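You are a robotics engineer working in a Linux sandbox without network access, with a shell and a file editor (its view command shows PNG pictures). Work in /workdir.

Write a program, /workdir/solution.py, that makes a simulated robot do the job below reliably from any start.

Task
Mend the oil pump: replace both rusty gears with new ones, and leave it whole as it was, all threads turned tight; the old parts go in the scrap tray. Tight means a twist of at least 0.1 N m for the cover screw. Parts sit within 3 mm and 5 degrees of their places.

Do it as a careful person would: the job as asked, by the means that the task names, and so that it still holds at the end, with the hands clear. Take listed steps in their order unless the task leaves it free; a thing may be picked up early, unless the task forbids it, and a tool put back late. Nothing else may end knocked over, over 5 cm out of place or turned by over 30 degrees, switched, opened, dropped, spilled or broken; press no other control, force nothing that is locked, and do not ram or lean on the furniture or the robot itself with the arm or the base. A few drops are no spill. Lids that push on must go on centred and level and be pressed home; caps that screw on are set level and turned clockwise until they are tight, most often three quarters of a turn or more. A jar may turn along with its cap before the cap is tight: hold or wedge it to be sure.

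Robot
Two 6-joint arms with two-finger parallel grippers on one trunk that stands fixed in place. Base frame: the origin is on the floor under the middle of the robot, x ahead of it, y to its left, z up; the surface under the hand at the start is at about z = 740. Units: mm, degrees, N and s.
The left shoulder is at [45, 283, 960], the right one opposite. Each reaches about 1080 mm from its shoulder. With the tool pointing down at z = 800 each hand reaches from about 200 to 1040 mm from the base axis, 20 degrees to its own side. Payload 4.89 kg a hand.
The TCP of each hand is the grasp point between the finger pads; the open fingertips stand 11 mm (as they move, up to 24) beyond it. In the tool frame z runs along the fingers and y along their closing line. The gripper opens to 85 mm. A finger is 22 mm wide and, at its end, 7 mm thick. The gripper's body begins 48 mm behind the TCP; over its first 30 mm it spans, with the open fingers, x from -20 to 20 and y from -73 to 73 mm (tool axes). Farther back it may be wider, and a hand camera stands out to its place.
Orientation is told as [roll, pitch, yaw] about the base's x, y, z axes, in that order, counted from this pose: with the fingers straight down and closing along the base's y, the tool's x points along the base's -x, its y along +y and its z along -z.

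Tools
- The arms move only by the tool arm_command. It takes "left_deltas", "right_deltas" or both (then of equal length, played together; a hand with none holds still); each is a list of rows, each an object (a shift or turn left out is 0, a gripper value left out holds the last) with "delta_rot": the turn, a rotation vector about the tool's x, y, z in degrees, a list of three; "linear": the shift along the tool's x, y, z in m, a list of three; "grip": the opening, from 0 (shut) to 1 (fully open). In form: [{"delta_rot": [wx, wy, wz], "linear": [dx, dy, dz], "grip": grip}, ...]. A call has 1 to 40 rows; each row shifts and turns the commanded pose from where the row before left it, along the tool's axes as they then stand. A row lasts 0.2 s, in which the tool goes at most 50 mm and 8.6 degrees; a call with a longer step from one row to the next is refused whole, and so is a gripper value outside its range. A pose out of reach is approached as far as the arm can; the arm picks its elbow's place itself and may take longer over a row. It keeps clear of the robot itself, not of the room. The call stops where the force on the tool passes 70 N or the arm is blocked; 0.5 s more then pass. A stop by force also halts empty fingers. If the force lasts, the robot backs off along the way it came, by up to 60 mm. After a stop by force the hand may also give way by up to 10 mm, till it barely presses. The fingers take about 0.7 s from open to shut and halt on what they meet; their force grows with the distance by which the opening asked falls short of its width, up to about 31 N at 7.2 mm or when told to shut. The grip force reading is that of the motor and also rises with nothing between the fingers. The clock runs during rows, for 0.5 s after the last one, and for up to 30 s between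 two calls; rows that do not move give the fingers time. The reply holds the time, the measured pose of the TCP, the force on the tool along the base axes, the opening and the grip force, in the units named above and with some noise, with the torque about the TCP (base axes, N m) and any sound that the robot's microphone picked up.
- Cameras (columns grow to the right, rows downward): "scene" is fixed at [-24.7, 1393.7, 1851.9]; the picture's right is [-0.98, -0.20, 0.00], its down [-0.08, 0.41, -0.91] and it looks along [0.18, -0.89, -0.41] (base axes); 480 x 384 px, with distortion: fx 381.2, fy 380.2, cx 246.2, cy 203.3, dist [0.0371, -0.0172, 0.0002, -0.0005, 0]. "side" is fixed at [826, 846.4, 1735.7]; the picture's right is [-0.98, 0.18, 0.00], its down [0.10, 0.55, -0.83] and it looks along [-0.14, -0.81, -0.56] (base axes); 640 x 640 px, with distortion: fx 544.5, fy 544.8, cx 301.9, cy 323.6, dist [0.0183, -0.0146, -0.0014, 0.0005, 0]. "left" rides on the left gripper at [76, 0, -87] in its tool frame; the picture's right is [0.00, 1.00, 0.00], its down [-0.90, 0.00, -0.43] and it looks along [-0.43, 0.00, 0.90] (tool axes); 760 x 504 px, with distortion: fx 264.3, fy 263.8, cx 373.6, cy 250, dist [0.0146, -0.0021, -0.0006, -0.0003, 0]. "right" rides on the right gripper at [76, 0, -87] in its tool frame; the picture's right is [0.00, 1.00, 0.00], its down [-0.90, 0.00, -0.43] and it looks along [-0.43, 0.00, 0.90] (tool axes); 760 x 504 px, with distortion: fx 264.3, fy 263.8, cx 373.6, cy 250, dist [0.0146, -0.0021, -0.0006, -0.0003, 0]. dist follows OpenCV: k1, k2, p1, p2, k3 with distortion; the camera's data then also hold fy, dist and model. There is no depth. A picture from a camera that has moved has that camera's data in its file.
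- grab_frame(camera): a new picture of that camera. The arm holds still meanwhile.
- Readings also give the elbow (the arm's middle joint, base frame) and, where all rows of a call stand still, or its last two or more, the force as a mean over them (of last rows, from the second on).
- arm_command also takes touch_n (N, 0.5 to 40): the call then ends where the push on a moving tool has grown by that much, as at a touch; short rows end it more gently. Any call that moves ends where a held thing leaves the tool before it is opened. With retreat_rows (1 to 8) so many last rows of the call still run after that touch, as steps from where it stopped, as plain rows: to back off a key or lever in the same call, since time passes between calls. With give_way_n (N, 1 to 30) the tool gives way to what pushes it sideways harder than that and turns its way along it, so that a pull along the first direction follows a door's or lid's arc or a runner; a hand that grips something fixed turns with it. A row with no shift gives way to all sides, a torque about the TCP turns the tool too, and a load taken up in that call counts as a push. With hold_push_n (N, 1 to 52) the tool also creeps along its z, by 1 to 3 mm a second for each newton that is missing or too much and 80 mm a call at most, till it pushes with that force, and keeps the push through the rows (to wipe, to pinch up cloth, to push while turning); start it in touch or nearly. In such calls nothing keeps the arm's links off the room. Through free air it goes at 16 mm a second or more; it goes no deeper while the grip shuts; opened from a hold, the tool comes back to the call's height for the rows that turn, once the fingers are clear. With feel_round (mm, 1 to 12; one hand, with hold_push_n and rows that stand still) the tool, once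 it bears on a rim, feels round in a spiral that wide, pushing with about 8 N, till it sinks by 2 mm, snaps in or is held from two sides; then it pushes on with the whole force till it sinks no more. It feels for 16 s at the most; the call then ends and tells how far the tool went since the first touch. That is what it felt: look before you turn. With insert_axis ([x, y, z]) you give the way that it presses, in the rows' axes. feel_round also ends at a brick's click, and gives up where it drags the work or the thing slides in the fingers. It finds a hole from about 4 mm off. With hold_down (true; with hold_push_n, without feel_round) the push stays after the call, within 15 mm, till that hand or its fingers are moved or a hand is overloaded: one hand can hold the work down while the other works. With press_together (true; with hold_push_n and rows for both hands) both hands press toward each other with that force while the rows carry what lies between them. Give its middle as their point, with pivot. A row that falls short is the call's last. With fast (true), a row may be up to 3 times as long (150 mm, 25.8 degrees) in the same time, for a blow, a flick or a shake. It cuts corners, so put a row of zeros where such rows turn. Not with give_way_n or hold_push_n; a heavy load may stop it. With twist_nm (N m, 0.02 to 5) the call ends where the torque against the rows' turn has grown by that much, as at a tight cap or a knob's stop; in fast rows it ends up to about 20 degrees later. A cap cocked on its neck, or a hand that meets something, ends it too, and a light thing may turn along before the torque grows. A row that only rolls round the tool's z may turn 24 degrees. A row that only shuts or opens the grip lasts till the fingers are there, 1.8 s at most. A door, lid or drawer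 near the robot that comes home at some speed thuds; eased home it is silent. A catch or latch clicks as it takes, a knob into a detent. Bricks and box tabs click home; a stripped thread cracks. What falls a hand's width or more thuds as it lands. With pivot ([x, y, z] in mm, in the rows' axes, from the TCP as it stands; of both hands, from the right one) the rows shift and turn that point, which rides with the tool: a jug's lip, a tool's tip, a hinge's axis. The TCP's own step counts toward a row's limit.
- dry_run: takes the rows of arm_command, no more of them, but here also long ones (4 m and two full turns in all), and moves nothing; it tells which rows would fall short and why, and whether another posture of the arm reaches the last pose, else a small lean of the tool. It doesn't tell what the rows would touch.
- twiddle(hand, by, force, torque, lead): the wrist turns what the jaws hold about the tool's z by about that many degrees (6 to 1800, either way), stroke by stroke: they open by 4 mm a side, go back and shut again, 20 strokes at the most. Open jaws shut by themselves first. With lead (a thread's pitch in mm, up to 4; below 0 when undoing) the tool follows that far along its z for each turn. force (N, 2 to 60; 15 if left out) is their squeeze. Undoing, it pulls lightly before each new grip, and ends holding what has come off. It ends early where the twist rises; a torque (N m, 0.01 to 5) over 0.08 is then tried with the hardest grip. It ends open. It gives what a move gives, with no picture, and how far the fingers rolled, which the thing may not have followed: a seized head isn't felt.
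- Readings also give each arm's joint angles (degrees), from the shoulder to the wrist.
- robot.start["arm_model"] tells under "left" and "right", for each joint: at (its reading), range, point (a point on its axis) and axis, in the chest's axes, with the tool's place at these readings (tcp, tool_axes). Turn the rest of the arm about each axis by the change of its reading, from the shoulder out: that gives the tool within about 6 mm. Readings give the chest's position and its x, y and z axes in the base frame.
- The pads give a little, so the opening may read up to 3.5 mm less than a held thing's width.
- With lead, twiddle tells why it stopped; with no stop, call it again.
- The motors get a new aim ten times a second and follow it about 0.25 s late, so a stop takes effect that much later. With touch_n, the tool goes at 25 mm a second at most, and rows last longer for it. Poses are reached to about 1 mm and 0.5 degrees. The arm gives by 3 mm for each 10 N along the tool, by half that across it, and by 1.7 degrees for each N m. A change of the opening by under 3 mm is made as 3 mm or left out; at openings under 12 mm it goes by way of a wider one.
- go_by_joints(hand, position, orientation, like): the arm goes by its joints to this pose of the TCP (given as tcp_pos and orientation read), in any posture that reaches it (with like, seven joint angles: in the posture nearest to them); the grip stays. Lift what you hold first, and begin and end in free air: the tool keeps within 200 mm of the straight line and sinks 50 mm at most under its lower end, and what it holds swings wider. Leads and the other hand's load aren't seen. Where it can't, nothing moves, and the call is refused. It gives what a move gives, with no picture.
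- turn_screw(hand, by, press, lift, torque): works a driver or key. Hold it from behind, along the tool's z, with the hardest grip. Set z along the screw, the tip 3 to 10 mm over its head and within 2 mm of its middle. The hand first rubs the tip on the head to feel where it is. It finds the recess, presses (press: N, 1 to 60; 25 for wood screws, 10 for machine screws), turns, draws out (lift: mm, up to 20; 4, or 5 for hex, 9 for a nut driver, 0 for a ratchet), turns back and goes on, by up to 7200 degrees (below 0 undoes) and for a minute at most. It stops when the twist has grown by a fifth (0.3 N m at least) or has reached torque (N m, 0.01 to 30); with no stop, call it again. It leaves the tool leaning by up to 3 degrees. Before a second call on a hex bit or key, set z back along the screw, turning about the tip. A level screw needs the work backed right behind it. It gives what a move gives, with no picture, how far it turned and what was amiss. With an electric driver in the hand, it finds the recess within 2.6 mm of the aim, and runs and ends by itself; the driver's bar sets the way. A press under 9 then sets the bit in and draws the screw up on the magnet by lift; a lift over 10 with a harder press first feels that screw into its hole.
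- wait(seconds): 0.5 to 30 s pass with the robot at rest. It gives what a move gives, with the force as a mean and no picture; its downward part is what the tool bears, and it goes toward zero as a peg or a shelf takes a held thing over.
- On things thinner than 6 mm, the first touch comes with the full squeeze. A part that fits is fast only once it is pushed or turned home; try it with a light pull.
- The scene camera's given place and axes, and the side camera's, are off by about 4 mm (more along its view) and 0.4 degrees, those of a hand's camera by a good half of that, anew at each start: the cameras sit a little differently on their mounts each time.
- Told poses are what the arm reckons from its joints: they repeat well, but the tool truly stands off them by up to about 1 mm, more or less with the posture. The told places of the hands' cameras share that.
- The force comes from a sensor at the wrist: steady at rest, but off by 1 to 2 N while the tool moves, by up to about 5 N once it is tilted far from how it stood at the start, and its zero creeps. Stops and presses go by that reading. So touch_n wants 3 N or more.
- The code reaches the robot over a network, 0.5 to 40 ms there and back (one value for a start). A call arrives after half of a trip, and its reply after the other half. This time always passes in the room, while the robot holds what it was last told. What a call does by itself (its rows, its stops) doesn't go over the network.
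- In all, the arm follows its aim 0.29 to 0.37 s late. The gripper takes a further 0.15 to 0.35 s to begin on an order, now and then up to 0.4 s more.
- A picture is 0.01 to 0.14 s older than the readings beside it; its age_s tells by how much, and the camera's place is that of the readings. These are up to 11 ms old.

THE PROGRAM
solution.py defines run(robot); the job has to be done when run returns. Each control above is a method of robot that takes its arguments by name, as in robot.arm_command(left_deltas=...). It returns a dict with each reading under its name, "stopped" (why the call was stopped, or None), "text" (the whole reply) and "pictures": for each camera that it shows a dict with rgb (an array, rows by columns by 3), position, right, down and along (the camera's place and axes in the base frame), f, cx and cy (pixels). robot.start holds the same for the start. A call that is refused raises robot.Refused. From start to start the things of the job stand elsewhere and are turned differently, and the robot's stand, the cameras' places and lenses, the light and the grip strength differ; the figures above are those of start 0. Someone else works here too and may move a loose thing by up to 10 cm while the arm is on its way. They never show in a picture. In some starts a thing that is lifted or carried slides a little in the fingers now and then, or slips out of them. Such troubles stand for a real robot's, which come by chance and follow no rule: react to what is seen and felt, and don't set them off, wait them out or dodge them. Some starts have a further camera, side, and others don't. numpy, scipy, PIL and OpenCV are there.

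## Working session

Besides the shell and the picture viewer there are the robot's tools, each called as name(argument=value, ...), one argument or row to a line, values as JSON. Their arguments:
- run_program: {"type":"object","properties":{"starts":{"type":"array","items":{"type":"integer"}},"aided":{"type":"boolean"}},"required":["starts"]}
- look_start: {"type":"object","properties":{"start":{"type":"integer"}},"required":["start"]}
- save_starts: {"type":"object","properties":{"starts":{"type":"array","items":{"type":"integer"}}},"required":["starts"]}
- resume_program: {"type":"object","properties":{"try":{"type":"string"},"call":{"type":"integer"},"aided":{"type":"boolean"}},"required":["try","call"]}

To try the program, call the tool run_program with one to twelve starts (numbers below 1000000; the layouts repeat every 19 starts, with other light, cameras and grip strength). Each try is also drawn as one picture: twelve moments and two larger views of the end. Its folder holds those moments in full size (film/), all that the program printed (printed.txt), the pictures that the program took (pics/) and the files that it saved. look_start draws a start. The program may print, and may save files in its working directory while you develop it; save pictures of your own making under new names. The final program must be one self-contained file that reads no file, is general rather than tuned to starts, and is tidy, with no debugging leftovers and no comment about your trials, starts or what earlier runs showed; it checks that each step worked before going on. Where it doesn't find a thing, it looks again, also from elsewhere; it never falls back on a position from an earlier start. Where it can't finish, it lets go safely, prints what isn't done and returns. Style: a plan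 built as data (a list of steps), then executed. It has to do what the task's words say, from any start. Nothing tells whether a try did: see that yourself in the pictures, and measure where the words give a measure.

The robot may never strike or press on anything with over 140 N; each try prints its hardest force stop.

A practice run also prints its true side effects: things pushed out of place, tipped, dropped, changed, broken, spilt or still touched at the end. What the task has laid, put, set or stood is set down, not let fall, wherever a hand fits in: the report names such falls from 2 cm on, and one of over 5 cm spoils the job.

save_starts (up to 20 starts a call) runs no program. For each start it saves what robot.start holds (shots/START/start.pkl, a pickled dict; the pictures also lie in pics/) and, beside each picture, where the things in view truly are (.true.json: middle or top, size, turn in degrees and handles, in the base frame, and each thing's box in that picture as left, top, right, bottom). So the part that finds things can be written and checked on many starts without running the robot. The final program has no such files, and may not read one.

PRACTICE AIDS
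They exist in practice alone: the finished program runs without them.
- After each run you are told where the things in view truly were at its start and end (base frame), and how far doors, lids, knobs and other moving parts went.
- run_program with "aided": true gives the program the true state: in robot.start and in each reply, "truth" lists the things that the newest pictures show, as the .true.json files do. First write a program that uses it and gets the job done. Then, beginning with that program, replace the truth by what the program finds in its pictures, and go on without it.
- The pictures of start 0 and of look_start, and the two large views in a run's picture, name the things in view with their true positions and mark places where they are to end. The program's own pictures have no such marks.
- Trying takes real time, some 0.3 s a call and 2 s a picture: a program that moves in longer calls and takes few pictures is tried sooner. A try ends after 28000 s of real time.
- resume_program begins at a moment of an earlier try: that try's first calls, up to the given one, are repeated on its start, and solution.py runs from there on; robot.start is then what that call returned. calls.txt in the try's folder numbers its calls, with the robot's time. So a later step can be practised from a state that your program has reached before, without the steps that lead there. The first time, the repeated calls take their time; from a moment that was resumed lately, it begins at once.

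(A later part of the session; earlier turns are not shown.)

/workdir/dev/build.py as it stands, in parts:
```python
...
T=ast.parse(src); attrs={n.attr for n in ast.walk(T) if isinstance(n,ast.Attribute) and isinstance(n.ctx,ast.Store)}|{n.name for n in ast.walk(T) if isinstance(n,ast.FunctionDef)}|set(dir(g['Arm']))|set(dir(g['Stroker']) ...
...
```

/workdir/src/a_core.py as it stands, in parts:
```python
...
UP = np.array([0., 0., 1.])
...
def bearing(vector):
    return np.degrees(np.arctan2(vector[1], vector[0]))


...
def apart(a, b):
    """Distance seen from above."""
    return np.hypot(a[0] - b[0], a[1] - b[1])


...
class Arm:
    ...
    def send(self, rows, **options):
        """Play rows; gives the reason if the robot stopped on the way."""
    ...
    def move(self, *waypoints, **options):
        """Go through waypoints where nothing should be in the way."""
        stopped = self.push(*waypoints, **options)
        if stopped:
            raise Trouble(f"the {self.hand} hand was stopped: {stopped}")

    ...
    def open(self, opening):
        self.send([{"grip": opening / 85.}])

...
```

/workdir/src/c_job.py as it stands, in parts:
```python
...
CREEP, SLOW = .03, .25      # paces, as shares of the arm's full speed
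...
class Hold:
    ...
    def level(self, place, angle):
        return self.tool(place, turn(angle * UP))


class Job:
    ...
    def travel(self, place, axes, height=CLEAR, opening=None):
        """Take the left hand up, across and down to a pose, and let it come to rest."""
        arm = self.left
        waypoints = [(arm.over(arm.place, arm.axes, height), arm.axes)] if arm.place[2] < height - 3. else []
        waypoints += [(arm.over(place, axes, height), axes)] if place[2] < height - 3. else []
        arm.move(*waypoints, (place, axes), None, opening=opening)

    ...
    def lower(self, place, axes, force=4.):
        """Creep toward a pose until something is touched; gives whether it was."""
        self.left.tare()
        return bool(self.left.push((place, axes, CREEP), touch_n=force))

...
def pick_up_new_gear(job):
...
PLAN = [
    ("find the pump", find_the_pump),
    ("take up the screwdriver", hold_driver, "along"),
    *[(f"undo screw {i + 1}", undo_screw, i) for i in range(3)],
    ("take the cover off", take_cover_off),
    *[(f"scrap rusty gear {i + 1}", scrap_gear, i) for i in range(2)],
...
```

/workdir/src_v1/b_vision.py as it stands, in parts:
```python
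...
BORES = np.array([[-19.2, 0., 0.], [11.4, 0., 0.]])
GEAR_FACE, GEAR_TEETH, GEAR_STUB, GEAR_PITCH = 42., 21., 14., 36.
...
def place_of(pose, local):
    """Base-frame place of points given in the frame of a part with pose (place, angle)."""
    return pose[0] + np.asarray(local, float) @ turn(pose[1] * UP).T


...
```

```bash
cd /workdir && cut -f1,2 runs/022_start112/states.txt | grep fit; cat > dev/x1.py <<'E'
_FROM=''
def g(job):
    p,R=job.left.place,job.left.axes
    t=min([t for t in job.arms.reading['truth'] if t['name']=='new gear'],key=lambda t:np.linalg.norm(t['centre']-p)); return '%s in %s y%.0f t%s'%(np.array(t['centre']),np.round(R.T@(t['centre']-p),1),t['yaw'],t['tilt'])
def trial(job,index,mode,dx,dy,tw=0.):
    yaw = bearing(-job.hold.axes.T[:, 0]); angle = job.pump[1] + index * GEAR_PITCH / 2
    angle += GEAR_PITCH * np.round((job.pump[1] - 10. - yaw - angle) / GEAR_PITCH)
    place, axes = job.hold.level(place_of(job.pump, BORES[index]+[dx,dy,0]), angle+tw)
    if job.left.place[2]>860 or apart(job.left.place,place)>15: job.travel(place + 55. * UP, axes)
    job.left.move((place + 25. * UP, axes,SLOW),None, loaded=True); t0=job.arms.reading['t']
    if mode=='push': job.lower(place + 13. * UP, axes, 12.); txt=''
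    else:
        job.lower(place + 17. * UP, axes, 3.)
        job.left.send([{}]*3,hold_push_n=10.,feel_round=4.,insert_axis=(job.left.axes.T@-UP).tolist())
        txt=[l[:150] for l in job.arms.reading['text'].split('\n') if 'feel' in l or 'felt' in l or 'spiral' in l]
    print(index,mode,dx,dy,tw,'up %.1f'%(job.left.place[2]-place[2]),'%.0fs'%(job.arms.reading['t']-t0),np.round(job.left.force),g(job),*txt)
    job.left.move((job.left.place+(place[2]+27-job.left.place[2])*UP,job.left.axes,.1),loaded=True)
    return place,axes
def exp(job):
    pick_up_new_gear(job)
    for a in [('push',0,0),('push',1.5,0),('push',-1.5,0),('push',0,1.5),('push',0,-1.5),('push',2.5,0),('push',0,2.5),('feel',2.5,0),('feel',0,2.5),('feel',-2.5,-2.5),('feel',0,0)]:
        place,axes=trial(job,0,*a)
    job.left.move((place+25*UP,axes)); job.lower(place-5*UP,axes,12.); job.left.open(26.); job.left.move((place+50*UP,axes))
    pick_up_new_gear(job)
    for a in [('push',0,0),('push',1.5,0),('push',0,-1.5),('push',0,0,7.),('push',0,0,-7.),('feel',0,0,12.),('feel',2.5,0),('feel',0,2.5),('feel',0,0,18.)]:
        trial(job,1,*a)
PLAN[:]=[('exp',exp)]
E
python3 dev/build.py from 022_start112 207 exp dev/x1.py | head -1
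```

```text
208	fit new gear 1
236	fit new gear 2
resume 022_start112 call 0
```

```bash
cd /workdir && ls && wc -l src/*.py && cat src/a_core.py
```

```text
dev
pics
runs
shots
solution.py
src
src_v1
start0
  259 src/a_core.py
  325 src/b_vision.py
  581 src/c_job.py
 1165 total
"""Mend the oil pump: cover off, rusty gears to the scrap tray, new gears in, cover on, screws tight.

The left hand does the work. The right hand turns the screwdriver round for it and
holds it in between. The loosened screws stay in their holes in the cover.
Units are mm, degrees, N and N m; places are in the base frame unless said otherwise.
"""
import cv2
import numpy as np
from scipy import ndimage
from scipy.optimize import least_squares
from scipy.spatial.transform import Rotation

# ------------------------------------------------------------------ geometry

UP = np.array([0., 0., 1.])
ORIGIN = np.zeros(3)
TOOL_DOWN = np.diag([-1., 1., -1.])
CLEAR = 892.    # with the TCP this high, the hand and its load pass over the parts


class Trouble(Exception):
    """A step that did not work; back_to names an earlier step that has to be done again."""

    def __init__(self, why, back_to=None):
        super().__init__(why)
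        self.back_to = back_to


def heading(angle):
    return np.array([np.cos(np.radians(angle)), np.sin(np.radians(angle)), 0.])


def bearing(vector):
    return np.degrees(np.arctan2(vector[1], vector[0]))


def wrap(angle, period=360.):
    return (angle + period / 2) % period - period / 2


def unit(vector):
    return vector / max(np.linalg.norm(vector), 1e-9)


def at(point, z):
    return np.array([point[0], point[1], z], float)


def apart(a, b):
    """Distance seen from above."""
    return np.hypot(a[0] - b[0], a[1] - b[1])


def turn(rotvec):
    return Rotation.from_rotvec(np.asarray(rotvec, float), degrees=True).as_matrix()


def attitude(yaw, lean=(0., 0., 0.)):
    """Tool axes: fingers down, turned by yaw, then tipped by the level rotation vector lean."""
    return turn(lean) @ turn(yaw * UP) @ TOOL_DOWN


def yaw_and_lean(axes):
    pivot = np.cross(-UP, axes[:, 2])
    lean = unit(pivot) * np.degrees(np.arctan2(np.linalg.norm(pivot), -axes[2, 2]))
    return bearing(-turn(-lean) @ axes[:, 0]), lean


def axes_from(z, x):
    return np.column_stack([x, np.cross(z, x), z])


# ---------------------------------------------------------------------- arms

class Arms:
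    """Both arms and the newest readings."""

    def __init__(self, robot):
        self.robot, self.reading = robot, robot.start
        self.left, self.right = Arm(self, "left"), Arm(self, "right")


class Arm:
    STEP, TURN, ROLL, ROWS = 45., 8.3, 23.9, 40          # per row, and rows per call
    GIVE = np.array([.15, .15, .3])                      # mm per N along the tool's axes
    WRIST, LINK, OFFSET, SPAN = 242., 100., 134., 807.   # the arm's build, and its easy stretch
    FINGER, PAD = 23.5, 11.                              # the fingers' end beyond the TCP; half their width

    def __init__(self, arms, hand):
        self.arms, self.hand = arms, hand
        self.zero, self.zero_twist = np.zeros(3), np.zeros(3)
        self.taken, self.least = None, 0.
        self.side = 1. if hand == "left" else -1.
        start = arms.robot.start
        self.shoulder = np.add(start["arm_model"][hand]["point"][0], start["chest position"])

    def read(self, name):
        return np.array(self.arms.reading[f"{self.hand}_{name}"], float)

    @property
    def place(self):
        return self.read("tcp_pos")

    @property
    def axes(self):
        return Rotation.from_euler("xyz", self.read("orientation"), degrees=True).as_matrix() @ TOOL_DOWN

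    @property
    def width(self):
        return float(self.read("width"))

    @property
    def load(self):
        """What the fingers hold."""
        return self.taken if self.width > self.least else None

    @property
    def force(self):
        return self.read("ft_force") - self.zero

    @property
    def twist(self):
        """How hard the hand turns something clockwise."""
        return -(self.read("ft_torque") - self.zero_twist) @ self.axes[:, 2]

    def tare(self):
        self.zero, self.zero_twist = self.read("ft_force"), self.read("ft_torque")

    def point(self, offset):
        """Where a point that rides with the tool is now."""
        return self.place + self.axes @ offset

    def plane(self, place, axes):
        """The wrist, from the shoulder, and the heading of the arm's upright plane."""
        wrist = place - self.WRIST * axes[:, 2] - self.shoulder
        aside = np.degrees(np.arcsin(min(1., self.OFFSET / np.hypot(*wrist[:2]))))
        return wrist, bearing(wrist) + self.side * aside

    def reaches(self, place, axes, span=SPAN):
        wrist, angle = self.plane(place, axes)
        forearm_end = wrist - self.LINK * unit(np.cross(axes[:, 2], heading(angle + 90)))
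        return np.hypot(forearm_end @ heading(angle), forearm_end[2]) <= span

    def over(self, place, axes, height):
        """The point above place at this height, or as far up as the arm gets."""
        while height > place[2] and not self.reaches(at(place, height), axes):
            height -= 5.
        return at(place, max(height, place[2]))

    def lean_to_reach(self, point, offset, yaw, span=SPAN):
        """Tool axes, as upright as can be, that bring a point of the tool to a place."""
        across = heading(bearing(point - self.shoulder) - 90)
        for angle in np.arange(0., 60., .5):
            axes = attitude(yaw, angle * across)
            if self.reaches(point - axes @ offset, axes, span):
                return axes
        raise Trouble("a thing is out of reach")

    def grasp(self, point, yaw, tilt=0.):
        """A TCP pose with the pads on both sides of point and their lower corners at its height.
        The hand tilts about its closing line by tilt, or by more if it takes that to get there."""
        way = 1. if tilt or heading(yaw) @ (point - self.shoulder) < 0 else -1.
        for angle in np.arange(tilt, 51., 2.5):
            axes = attitude(yaw) @ turn([0., way * angle, 0.])
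            corner = point + way * np.interp(angle, [0., 30.], [self.PAD, 3.]) * heading(yaw)
            place = corner - axes @ [-way * self.PAD, 0., self.FINGER]
            if self.reaches(place, axes) and self.reaches(at(place, CLEAR), axes):
                return place, axes
        raise Trouble("a thing is out of reach")

    def rows(self, waypoints, offset, loaded):
        """Rows through waypoints (place, axes[, pace]) of a tool point; None is a pause."""
        place, axes = self.place, self.axes
        if loaded:
            place = place - axes @ (self.GIVE * (axes.T @ self.force))
        yaw, lean = yaw_and_lean(axes)
        joints = self.read("joint angles")
        yaw += 360. * np.round((self.side * (joints[6] - joints[0]) - yaw) / 360.)
        rows = []

        def only_rolls(goal, goal_lean):
            return np.linalg.norm(goal_lean - lean) < 1e-6 and np.linalg.norm(goal - place - axes @ offset) < 3.

        def segment(goal, goal_yaw, goal_lean, pace):
            nonlocal place, axes, yaw, lean
            start, rolls = place + axes @ offset, only_rolls(goal, goal_lean)
            swing = np.hypot(goal_yaw - yaw, np.linalg.norm(goal_lean - lean))
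            way = np.linalg.norm(goal - start) + np.radians(swing) * np.linalg.norm(offset[:2] if rolls else offset)
            limits = (1.3, self.ROLL) if rolls and swing > self.TURN else (self.STEP, self.TURN)
            count = int(np.ceil(max(way / limits[0] / pace, swing / limits[1] / pace, 1.)))
            for share in np.arange(1, count + 1) / count:
                new_axes = attitude(yaw + share * (goal_yaw - yaw), lean + share * (goal_lean - lean))
                new_place = start + share * (goal - start) - new_axes @ offset
                spin = Rotation.from_matrix(axes.T @ new_axes).as_rotvec(degrees=True)
                rows.append({"linear": (axes.T @ (new_place - place) / 1000.).tolist(),
                             "delta_rot": np.round(spin, 5).tolist()})
                place, axes = new_place, new_axes
            yaw, lean = goal_yaw, goal_lean

        for waypoint in waypoints:
            if waypoint is None:
                rows.append({})
                continue
            goal, goal_axes = np.asarray(waypoint[0], float), waypoint[1]
            goal_yaw, goal_lean = yaw_and_lean(goal_axes)
            middle = self.plane(goal - goal_axes @ offset, goal_axes)[1]
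            goal_yaw = middle + wrap(goal_yaw - middle)
            if abs(goal_yaw - yaw) > 50. and not only_rolls(goal, goal_lean):
                middle = self.plane(place, axes)[1]
                segment(place + axes @ offset, np.clip(goal_yaw, middle - 160., middle + 160.), lean, 1.)
            segment(goal, goal_yaw, goal_lean, waypoint[2] if len(waypoint) > 2 else 1.)
        return rows

    def send(self, rows, **options):
        """Play rows; gives the reason if the robot stopped on the way."""
        if rows[0].get("grip"):
            self.taken = None
        load = self.load
        for first in range(0, len(rows), self.ROWS):
            reading = self.arms.reading = self.arms.robot.arm_command(
                **{f"{self.hand}_deltas": rows[first:first + self.ROWS]}, **options)
            if load and (not self.load or "left the tool" in (reading["stopped"] or "")):
                self.taken = None
                raise Trouble(f"{load} slipped out of the {self.hand} hand")
            if reading["stopped"]:
                return reading["stopped"]
            if "out of reach" in reading["text"]:
                raise Trouble(f"the {self.hand} hand fell short")
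        return None

    def push(self, *waypoints, offset=ORIGIN, opening=None, loaded=False, **options):
        """Go through waypoints where something may stop the hand; gives the reason if it did."""
        rows = self.rows(waypoints, offset, loaded)
        if opening is not None:
            rows[0]["grip"] = opening / 85.
        return self.send(rows, **options)

    def move(self, *waypoints, **options):
        """Go through waypoints where nothing should be in the way."""
        stopped = self.push(*waypoints, **options)
        if stopped:
            raise Trouble(f"the {self.hand} hand was stopped: {stopped}")

    def settle(self, point, axes, within=.6):
        """Take out what the last move left over."""
        if np.linalg.norm(self.place - point) > within:
            self.move((point, axes))

    def open(self, opening):
        self.send([{"grip": opening / 85.}])

    def take(self, name, least, most):
        """Shut the fingers on a thing whose width lies between least and most."""
        opening = min(self.width, 85.)
        self.send([{"grip": 0.}])
        if not least < self.width < most:
            self.open(opening)
            raise Trouble(f"the {self.hand} hand did not get hold of {name}")
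        self.taken, self.least = name, least
```

```bash
cd /workdir && cat src/b_vision.py
```

```text
# --------------------------------------------------------------------- parts
# Shapes are given in each part's own frame. The pump's x axis points at its single screw.

TABLE = 740.
PUMP_FACE, COVER_PLATE, COVER_RIDGE = 798., 8., 24.
SCREWS = np.array([[-40., -23., 0.], [-40., 23., 0.], [40., 0., 0.]])
SCREW_TOP, THREAD = 810., 6.
BORES = np.array([[-19.2, 0., 0.], [11.4, 0., 0.]])
GEAR_FACE, GEAR_TEETH, GEAR_STUB, GEAR_PITCH = 42., 21., 14., 36.
DRIVER_AXIS, DRIVER_GRIP, DRIVER_TIP = 17., -26., 48.
DRIVER_SAG, DRIVER_DROOP = 3.5, turn([0., 6., 0.])      # its handle tapers, so it lies tip down
TRAY_RIM, TRAY_FLOOR, TRAY_SIZE = 30., 4., (110., 150.)


def place_of(pose, local):
    """Base-frame place of points given in the frame of a part with pose (place, angle)."""
    return pose[0] + np.asarray(local, float) @ turn(pose[1] * UP).T


def outline_of(polygon, step=1.):
    """Evenly spread points and outward normals of an anticlockwise polygon."""
    closed = np.vstack([polygon, polygon[:1]])
    length = np.r_[0., np.cumsum(np.linalg.norm(np.diff(closed, axis=0), axis=1))]
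    marks = np.arange(0., length[-1], step)
    points = np.column_stack([np.interp(marks, length, closed[:, i]) for i in (0, 1)] + [0. * marks])
    normals = np.cross(np.roll(points, -1, 0) - np.roll(points, 1, 0), UP)
    return points, normals / np.linalg.norm(normals, axis=1, keepdims=True)


def cover_shape():
    discs = [(-40., -23., 9.), (-40., 23., 9.), (40., 0., 9.), (11.4, 0., 26.5)]
    rim = [[x, y] + r * heading(a)[:2] for x, y, r in discs for a in range(0, 360, 6)]
    return cv2.convexHull(np.float32(rim))[:, 0].astype(float)


def gear_shape():
    flank = [(11.3, 12.), (13., 10.8), (15., 8.3), (16.8, 4.9), (18., 1.7)]
    tooth = [(r, -a) for r, a in flank] + flank[::-1]
    return np.array([r * heading(a + GEAR_PITCH * k)[:2] for k in range(10) for r, a in tooth])


COVER_SHAPE, GEAR_SHAPE = cover_shape(), gear_shape()
COVER_OUTLINE, GEAR_OUTLINE = outline_of(COVER_SHAPE), outline_of(GEAR_SHAPE, .6)


def depth_in(shape, x, y):
    """How far points lie inside a convex polygon; below zero outside."""
    edges = np.roll(shape, -1, 0) - shape
    edges /= np.linalg.norm(edges, axis=1, keepdims=True)
    return np.min([e[0] * (y - p[1]) - e[1] * (x - p[0]) for p, e in zip(shape, edges)], axis=0)


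def mean_over(region):
    return region / region.sum()


# -------------------------------------------------------------------- vision

class View:
    """A picture of the left hand's camera, with the camera's corrected place."""

    def __init__(self, picture, tool_place, tool_axes, opening, mount, white):
        self.picture, self.tool, self.opening = picture, (tool_place, tool_axes), opening
        self.correct(mount)
        self.balance(white)

    def correct(self, mount):
        told = np.column_stack([self.picture[k] for k in ("right", "down", "along")])
        self.place, self.axes = self.picture["position"] + told @ mount[:3], told @ turn(mount[3:])

    def balance(self, white):
        """Colour maps, with the cover's colour as white."""
        self.rgb = cv2.GaussianBlur(np.float32(self.picture["rgb"]), (0, 0), .5)
        self.grey = self.rgb.mean(2) / white.mean()
        self.steel = self.rgb[..., 0] / white[0]
        r, g, b = np.moveaxis(np.log(cv2.GaussianBlur(self.rgb, (0, 0), .7) / np.float32(white) + .04), 2, 0)
        self.blue = np.clip((b - r - .05) / .1, 0, 1)
        self.red = np.clip((r - g - .22) / .1, 0, 1)
        self.yellow = np.clip((g - b - 1.2 * abs(r - g) - .08) / .12, 0, 1)
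        self.black = (1 - self.blue) * np.clip((.2 - r + b) / .1, 0, 1) * np.clip((.7 - self.grey) / .15, 0, 1)

    def pixel(self, points):
        camera = self.picture
        seen = (points - self.place) @ self.axes
        depth = np.maximum(seen[..., 2], 1.)
        x, y = seen[..., 0] / depth, seen[..., 1] / depth
        k1, k2, p1, p2, k3 = camera.get("dist", np.zeros(5))
        square = x * x + y * y
        near = np.minimum(square, 4.)
        gain = 1 + near * (k1 + near * (k2 + near * k3))
        return np.stack([camera["f"] * (x * gain + 2 * p1 * x * y + p2 * (near + 2 * x * x)) + camera["cx"],
                         camera.get("fy", camera["f"]) * (y * gain + 2 * p2 * x * y + p1 * (near + 2 * y * y))
                         + camera["cy"]], -1)

    def shows(self, points):
        """Whether points are in the picture and not behind the hand's own gripper."""
        pixel = self.pixel(points)
        clear = np.all((pixel > 1) & (pixel < np.subtract(self.grey.shape[::-1], 2)), -1)
        eye, goal = (self.place - self.tool[0]) @ self.tool[1], (points - self.tool[0]) @ self.tool[1]
        for x in (12., 0., -12.):
            share = (eye[0] - x) / np.maximum(eye[0] - goal[..., 0], 1e-3)
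            y, z = (eye[i] + share * (goal[..., i] - eye[i]) for i in (1, 2))
            beside = abs(y) - self.opening / 2
            finger = (z < 25.) & (beside > -1.5) & (beside < 16. + 1.1 * (25. - z))
            clear &= ~((share < 1.) & (finger | (z < -34.)))
        return clear

    def sample(self, image, points):
        pixel = np.float32(self.pixel(points))
        return cv2.remap(image, pixel[..., 0], pixel[..., 1], cv2.INTER_LINEAR, borderMode=cv2.BORDER_REPLICATE)


def level_grid(centre, radius, step):
    """A square of points on the level plane through centre."""
    marks = step * np.arange(-int(radius / step), int(radius / step) + 1)
    x, y = np.meshgrid(marks, marks)
    return centre + np.stack([x, y, 0. * x], -1)


def correlate(image, kernel):
    return cv2.filter2D(np.float32(image), -1, np.float32(kernel), borderType=cv2.BORDER_CONSTANT)


def search(view, scorer, size, centre, radius, angles, step):
    """The best (score, pose) of a part near centre. scorer(sample) gives a function that
    scores every place of the grid, given the part's own coordinates round it."""
    grid = level_grid(centre, radius + size, step)
    shown = view.shows(grid)
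    score_at = scorer(lambda image: view.sample(image, grid) * shown)
    around, best = level_grid(ORIGIN, size, step), (-np.inf, None)
    near = np.linalg.norm(grid - centre, axis=-1) <= radius
    for angle in angles:
        own = around @ turn(angle * UP)
        scores = np.where(near, score_at(own[..., 0], own[..., 1]), -np.inf)
        index = np.unravel_index(scores.argmax(), scores.shape)
        if scores[index] > best[0]:
            best = (scores[index], (grid[index], angle))
    return best


def find(view, scorer, size, centre, radius):
    """A coarse search at all angles, then a fine one."""
    score, pose = search(view, scorer, size, centre, radius, np.arange(-180., 180., 8.), 2.)
    return search(view, scorer, size, pose[0], 5., pose[1] + np.arange(-7., 7.5), .6)


def find_pump(view, centre, radius):
    """The shut pump: a bright cover with three black screw heads, on darker ground."""
    def scorer(sample):
        grey, shown = sample(view.grey), sample(np.ones_like(view.grey))

        def score(x, y):
            depth = depth_in(COVER_SHAPE, x, y)
            to_screw = [np.hypot(x - s[0], y - s[1]) for s in SCREWS]
            plate = correlate(grey, mean_over((depth > 2.) & (np.min(to_screw, 0) > 7.)))
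            heads = np.max([correlate(grey, mean_over(d < 4.)) for d in to_screw], 0)
            band = mean_over((depth < -2.) & (depth > -10.))
            whole = correlate(shown, band) > .9
            return whole * (plate - np.maximum(heads, .8 * correlate(grey, band))) / (plate + .3)
        return score
    return find(view, scorer, 66., centre, radius)


def find_cover(view, centre, radius):
    """The cover as it lies on the bench."""
    def scorer(sample):
        bright = sample(np.clip((view.grey - .45) / .25, 0, 1) * (1 - view.blue))
        blue = sample(view.blue)

        def score(x, y):
            depth = depth_in(COVER_SHAPE, x, y)
            to_screw = np.min([np.hypot(x - s[0], y - s[1]) for s in SCREWS], 0)
            return (correlate(bright, mean_over((depth > 0.) & (to_screw > 9.)) - .3 * mean_over(to_screw < 4.))
                    * correlate(blue, mean_over((depth < 0.) & (depth > -10.))))
        return score
    return find(view, scorer, 66., centre, radius)


def find_driver(view, centre, radius):
    """The lying screwdriver: yellow cap, black handle, yellow collar. Its x axis points at the tip."""
    def scorer(sample):
        yellow, black = sample(view.yellow), sample(view.black)

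        def score(x, y):
            half = np.interp(x, [-51., -48., -43., -24., -9., 5.], [0., 11., 17., 17., 13., 13.], left=-1, right=-1)
            body = abs(y) < half
            cap, collar, handle = body & (x < -43.), body & (x > -9.), body & (x >= -43.) & (x <= -9.)
            around = ~body & (x > -58.) & (x < 12.) & (abs(y) < 24.)
            shaft = (x > 5.) & (x < DRIVER_TIP) & (abs(y) < 2.5)
            in_yellow = .15 * mean_over(cap) + .45 * mean_over(collar) - .4 * mean_over(handle) - .4 * mean_over(around)
            in_black = .3 * mean_over(handle) + .1 * mean_over(shaft) - .2 * mean_over(around & ~shaft)
            return correlate(yellow, in_yellow) + correlate(black, in_black)
        return score
    return find(view, scorer, 62., centre, radius)


def find_tray(view, centre, radius):
    def scorer(sample):
        red = sample(view.red)

        def score(x, y):
            depth = np.minimum(TRAY_SIZE[0] / 2 - abs(x), TRAY_SIZE[1] / 2 - abs(y))
            return correlate(red, mean_over((depth > 0.) & (depth < 20.)) - mean_over((depth < 0.) & (depth > -12.)))
        return score
    return find(view, scorer, 108., centre, radius)


def find_tip(view, point, radius):
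    """The screwdriver's dark tip near point, seen against the bright cover."""
    def scorer(sample):
        grey = sample(view.grey)
        dark = np.clip((.85 - grey / np.percentile(grey, 70)) / .22, 0., 1.)

        def score(x, y):
            depth = np.minimum(2.7 - abs(y), (.1 - 1.25 * x - abs(y)) / 1.6)
            rim = (depth < 0.) & (depth > -2.) & (x > -5.)
            return correlate(dark, mean_over((depth > 0.) & (x > -5.)) - .5 * mean_over(rim & (abs(y) > 2.7))
                             - .5 * mean_over(rim & (abs(y) <= 2.7)))
        return score
    score, pose = search(view, scorer, 6., point, radius, [bearing(view.tool[1][:, 0])], .15)
    return score, pose[0]


def star_map(view, grid, step):
    """For each place of the grid, how much it looks like a ten-toothed wheel; the angle gives the teeth."""
    shown = view.shows(grid)
    image = view.sample(view.steel, grid)
    around = level_grid(ORIGIN, 19., step)
    radius, angle = np.hypot(around[..., 0], around[..., 1]), np.arctan2(around[..., 1], around[..., 0])
    ring = mean_over(np.clip(3.5 - abs(radius - 14.5), 0., 1.5))
    wave = correlate(image, ring * np.cos(10 * angle)) + 1j * correlate(image, ring * np.sin(10 * angle))
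    spread = correlate(image ** 2, ring) - correlate(image, ring) ** 2
    return wave * np.sqrt(2 / (np.maximum(spread, 0.) + .002)) * (correlate(shown, ring) > .8)


def find_gears(views, centre, radius, step=1.):
    """(score, pose) of the gears that stand with their faces at centre's height, the best first."""
    grid = level_grid(centre, radius + 20., step)
    waves = np.array([star_map(view, grid, step) for view in views])
    wave = np.take_along_axis(waves, abs(waves).argmax(0)[None], 0)[0]
    scores = abs(wave) * (np.linalg.norm(grid - centre, axis=-1) <= radius)
    peaks = np.argwhere((scores == ndimage.maximum_filter(scores, int(30 / step))) & (scores > .3))
    found = [(scores[i, j], (grid[i, j], np.degrees(np.angle(wave[i, j])) / 10)) for i, j in peaks]
    return sorted(found, key=lambda gear: -gear[0])


def find_new_gear(view, centre, radius, pump):
    for score, pose in find_gears([view], centre, radius):
        rust = view.sample(view.red, level_grid(pose[0], 8., 2.)).mean()
        if apart(pose[0], pump[0]) > 55. and rust < .3:
            return score, pose
    return 0., None


def free_ground(view, grid, step, size, angle):
    """For each place of the grid, whether a box of this size lies wholly on the bare blue bench."""
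    own = level_grid(ORIGIN, np.hypot(*size) / 2, step) @ turn(angle * UP)
    box = (abs(own[..., 0]) <= size[0] / 2) & (abs(own[..., 1]) <= size[1] / 2)
    return correlate((view.sample(view.blue, grid) > .3) & view.shows(grid), mean_over(box)) > .995


def fit_outline(view, image, outline, pose, reaches=(2.5, 1.5, 1.), usable=None):
    """Pull a bright part's level outline on to the picture's edges; gives the pose and the share that fits."""
    place, angle = np.array(pose[0]), pose[1]
    for reach in reaches:
        points, normals = place_of((place, angle), outline[0]), outline[1] @ turn(angle * UP).T
        marks = np.arange(-reach - .6, reach + .61, .1)
        across = points[:, None] + marks[:, None] * normals[:, None]
        fall = -ndimage.gaussian_filter1d(view.sample(image, across), 3., axis=1, order=1)[:, 6:-6]
        found, strength = marks[6:-6][fall.argmax(1)], fall.max(1)
        keep = view.shows(across[:, ::6]).all(1) & (True if usable is None else usable(points))
        if keep.sum() < 20:
            return pose, 0.
        weight = np.clip(strength / max(np.median(strength[keep]), 1e-4), 0., 1.) * keep
        arm = points - place
        system = np.column_stack([normals[:, :2], np.cross(arm, normals)[:, 2]])
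        change = np.zeros(3)
        for scale in (reach, reach / 2, .4, .3, .3):
            trust = weight / (1 + ((found - system @ change) / scale) ** 2)
            change = np.linalg.lstsq(system * trust[:, None], found * trust, rcond=None)[0]
        place, angle = place + at(change, 0.), angle + np.degrees(change[2])
    return (place, angle), np.mean((abs(found - system @ change) < .5)[keep] & (weight[keep] > .25))


def dark_spot(view, point, radius, reach):
    """The middle of a round dark spot near point, on point's level plane, or None."""
    step = .25
    grid = level_grid(point, reach + radius + 4., step)
    grey = view.sample(view.grey, grid)
    around = np.linalg.norm(level_grid(ORIGIN, radius + 3., step), axis=-1)
    contrast = correlate(grey, mean_over((around > radius + .5) & (around < radius + 3.)) - mean_over(around < radius))
    contrast[np.linalg.norm(grid - point, axis=-1) > reach] = -1.
    middle = grid[np.unravel_index(contrast.argmax(), contrast.shape)]
    for _ in range(3):
        distance = np.linalg.norm(grid - middle, axis=-1)
        dark, light = np.median(grey[distance < radius]), np.median(grey[abs(distance - radius - 2.) < 1.])
        if dark > .6 * light or not view.shows(grid[distance < radius + 2.]).all():
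            return None
        weight = np.clip(.5 + 3. * ((dark + light) / 2 - grey) / (light - dark), 0., 1.) * (distance < radius + 2.)
        middle = np.tensordot(mean_over(weight), grid, 2)
    return middle


def calibrate(views, pump):
    """From pictures of the three screw heads, all round: the camera's error on its mount,
    the pump's pose and the scatter left, in pixels."""
    mount, height = np.zeros(6), SCREW_TOP - 2.5
    unknown = np.r_[mount, pump[0][:2], height, pump[1]]
    for reach in (7., 2.):
        heads = place_of((unknown[6:9], unknown[9]), SCREWS)
        spots = [(view, i, dark_spot(view, heads[i], 5.3, reach)) for view in views for i in range(3)]
        spots = [(view, i, view.pixel(spot)) for view, i, spot in spots if spot is not None]
        if len(spots) < 2 * len(views):
            return np.zeros(6), pump, np.inf

        def misses(guess):
            for view in views:
                view.correct(guess[:6])
            heads = place_of((guess[6:9], guess[9]), SCREWS)
            return np.r_[np.ravel([view.pixel(heads[i]) - pixel for view, i, pixel in spots]) / .4,
                         guess[:6] / [2., 2., 4., .4, .4, .4], (guess[8] - height) / .5]
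        unknown = least_squares(misses, unknown, loss="soft_l1", f_scale=1.5).x
        scatter = .4 * np.sqrt(np.mean(misses(unknown)[:-7] ** 2))
    return unknown[:6], (at(unknown[6:8], PUMP_FACE), unknown[9]), scatter
```

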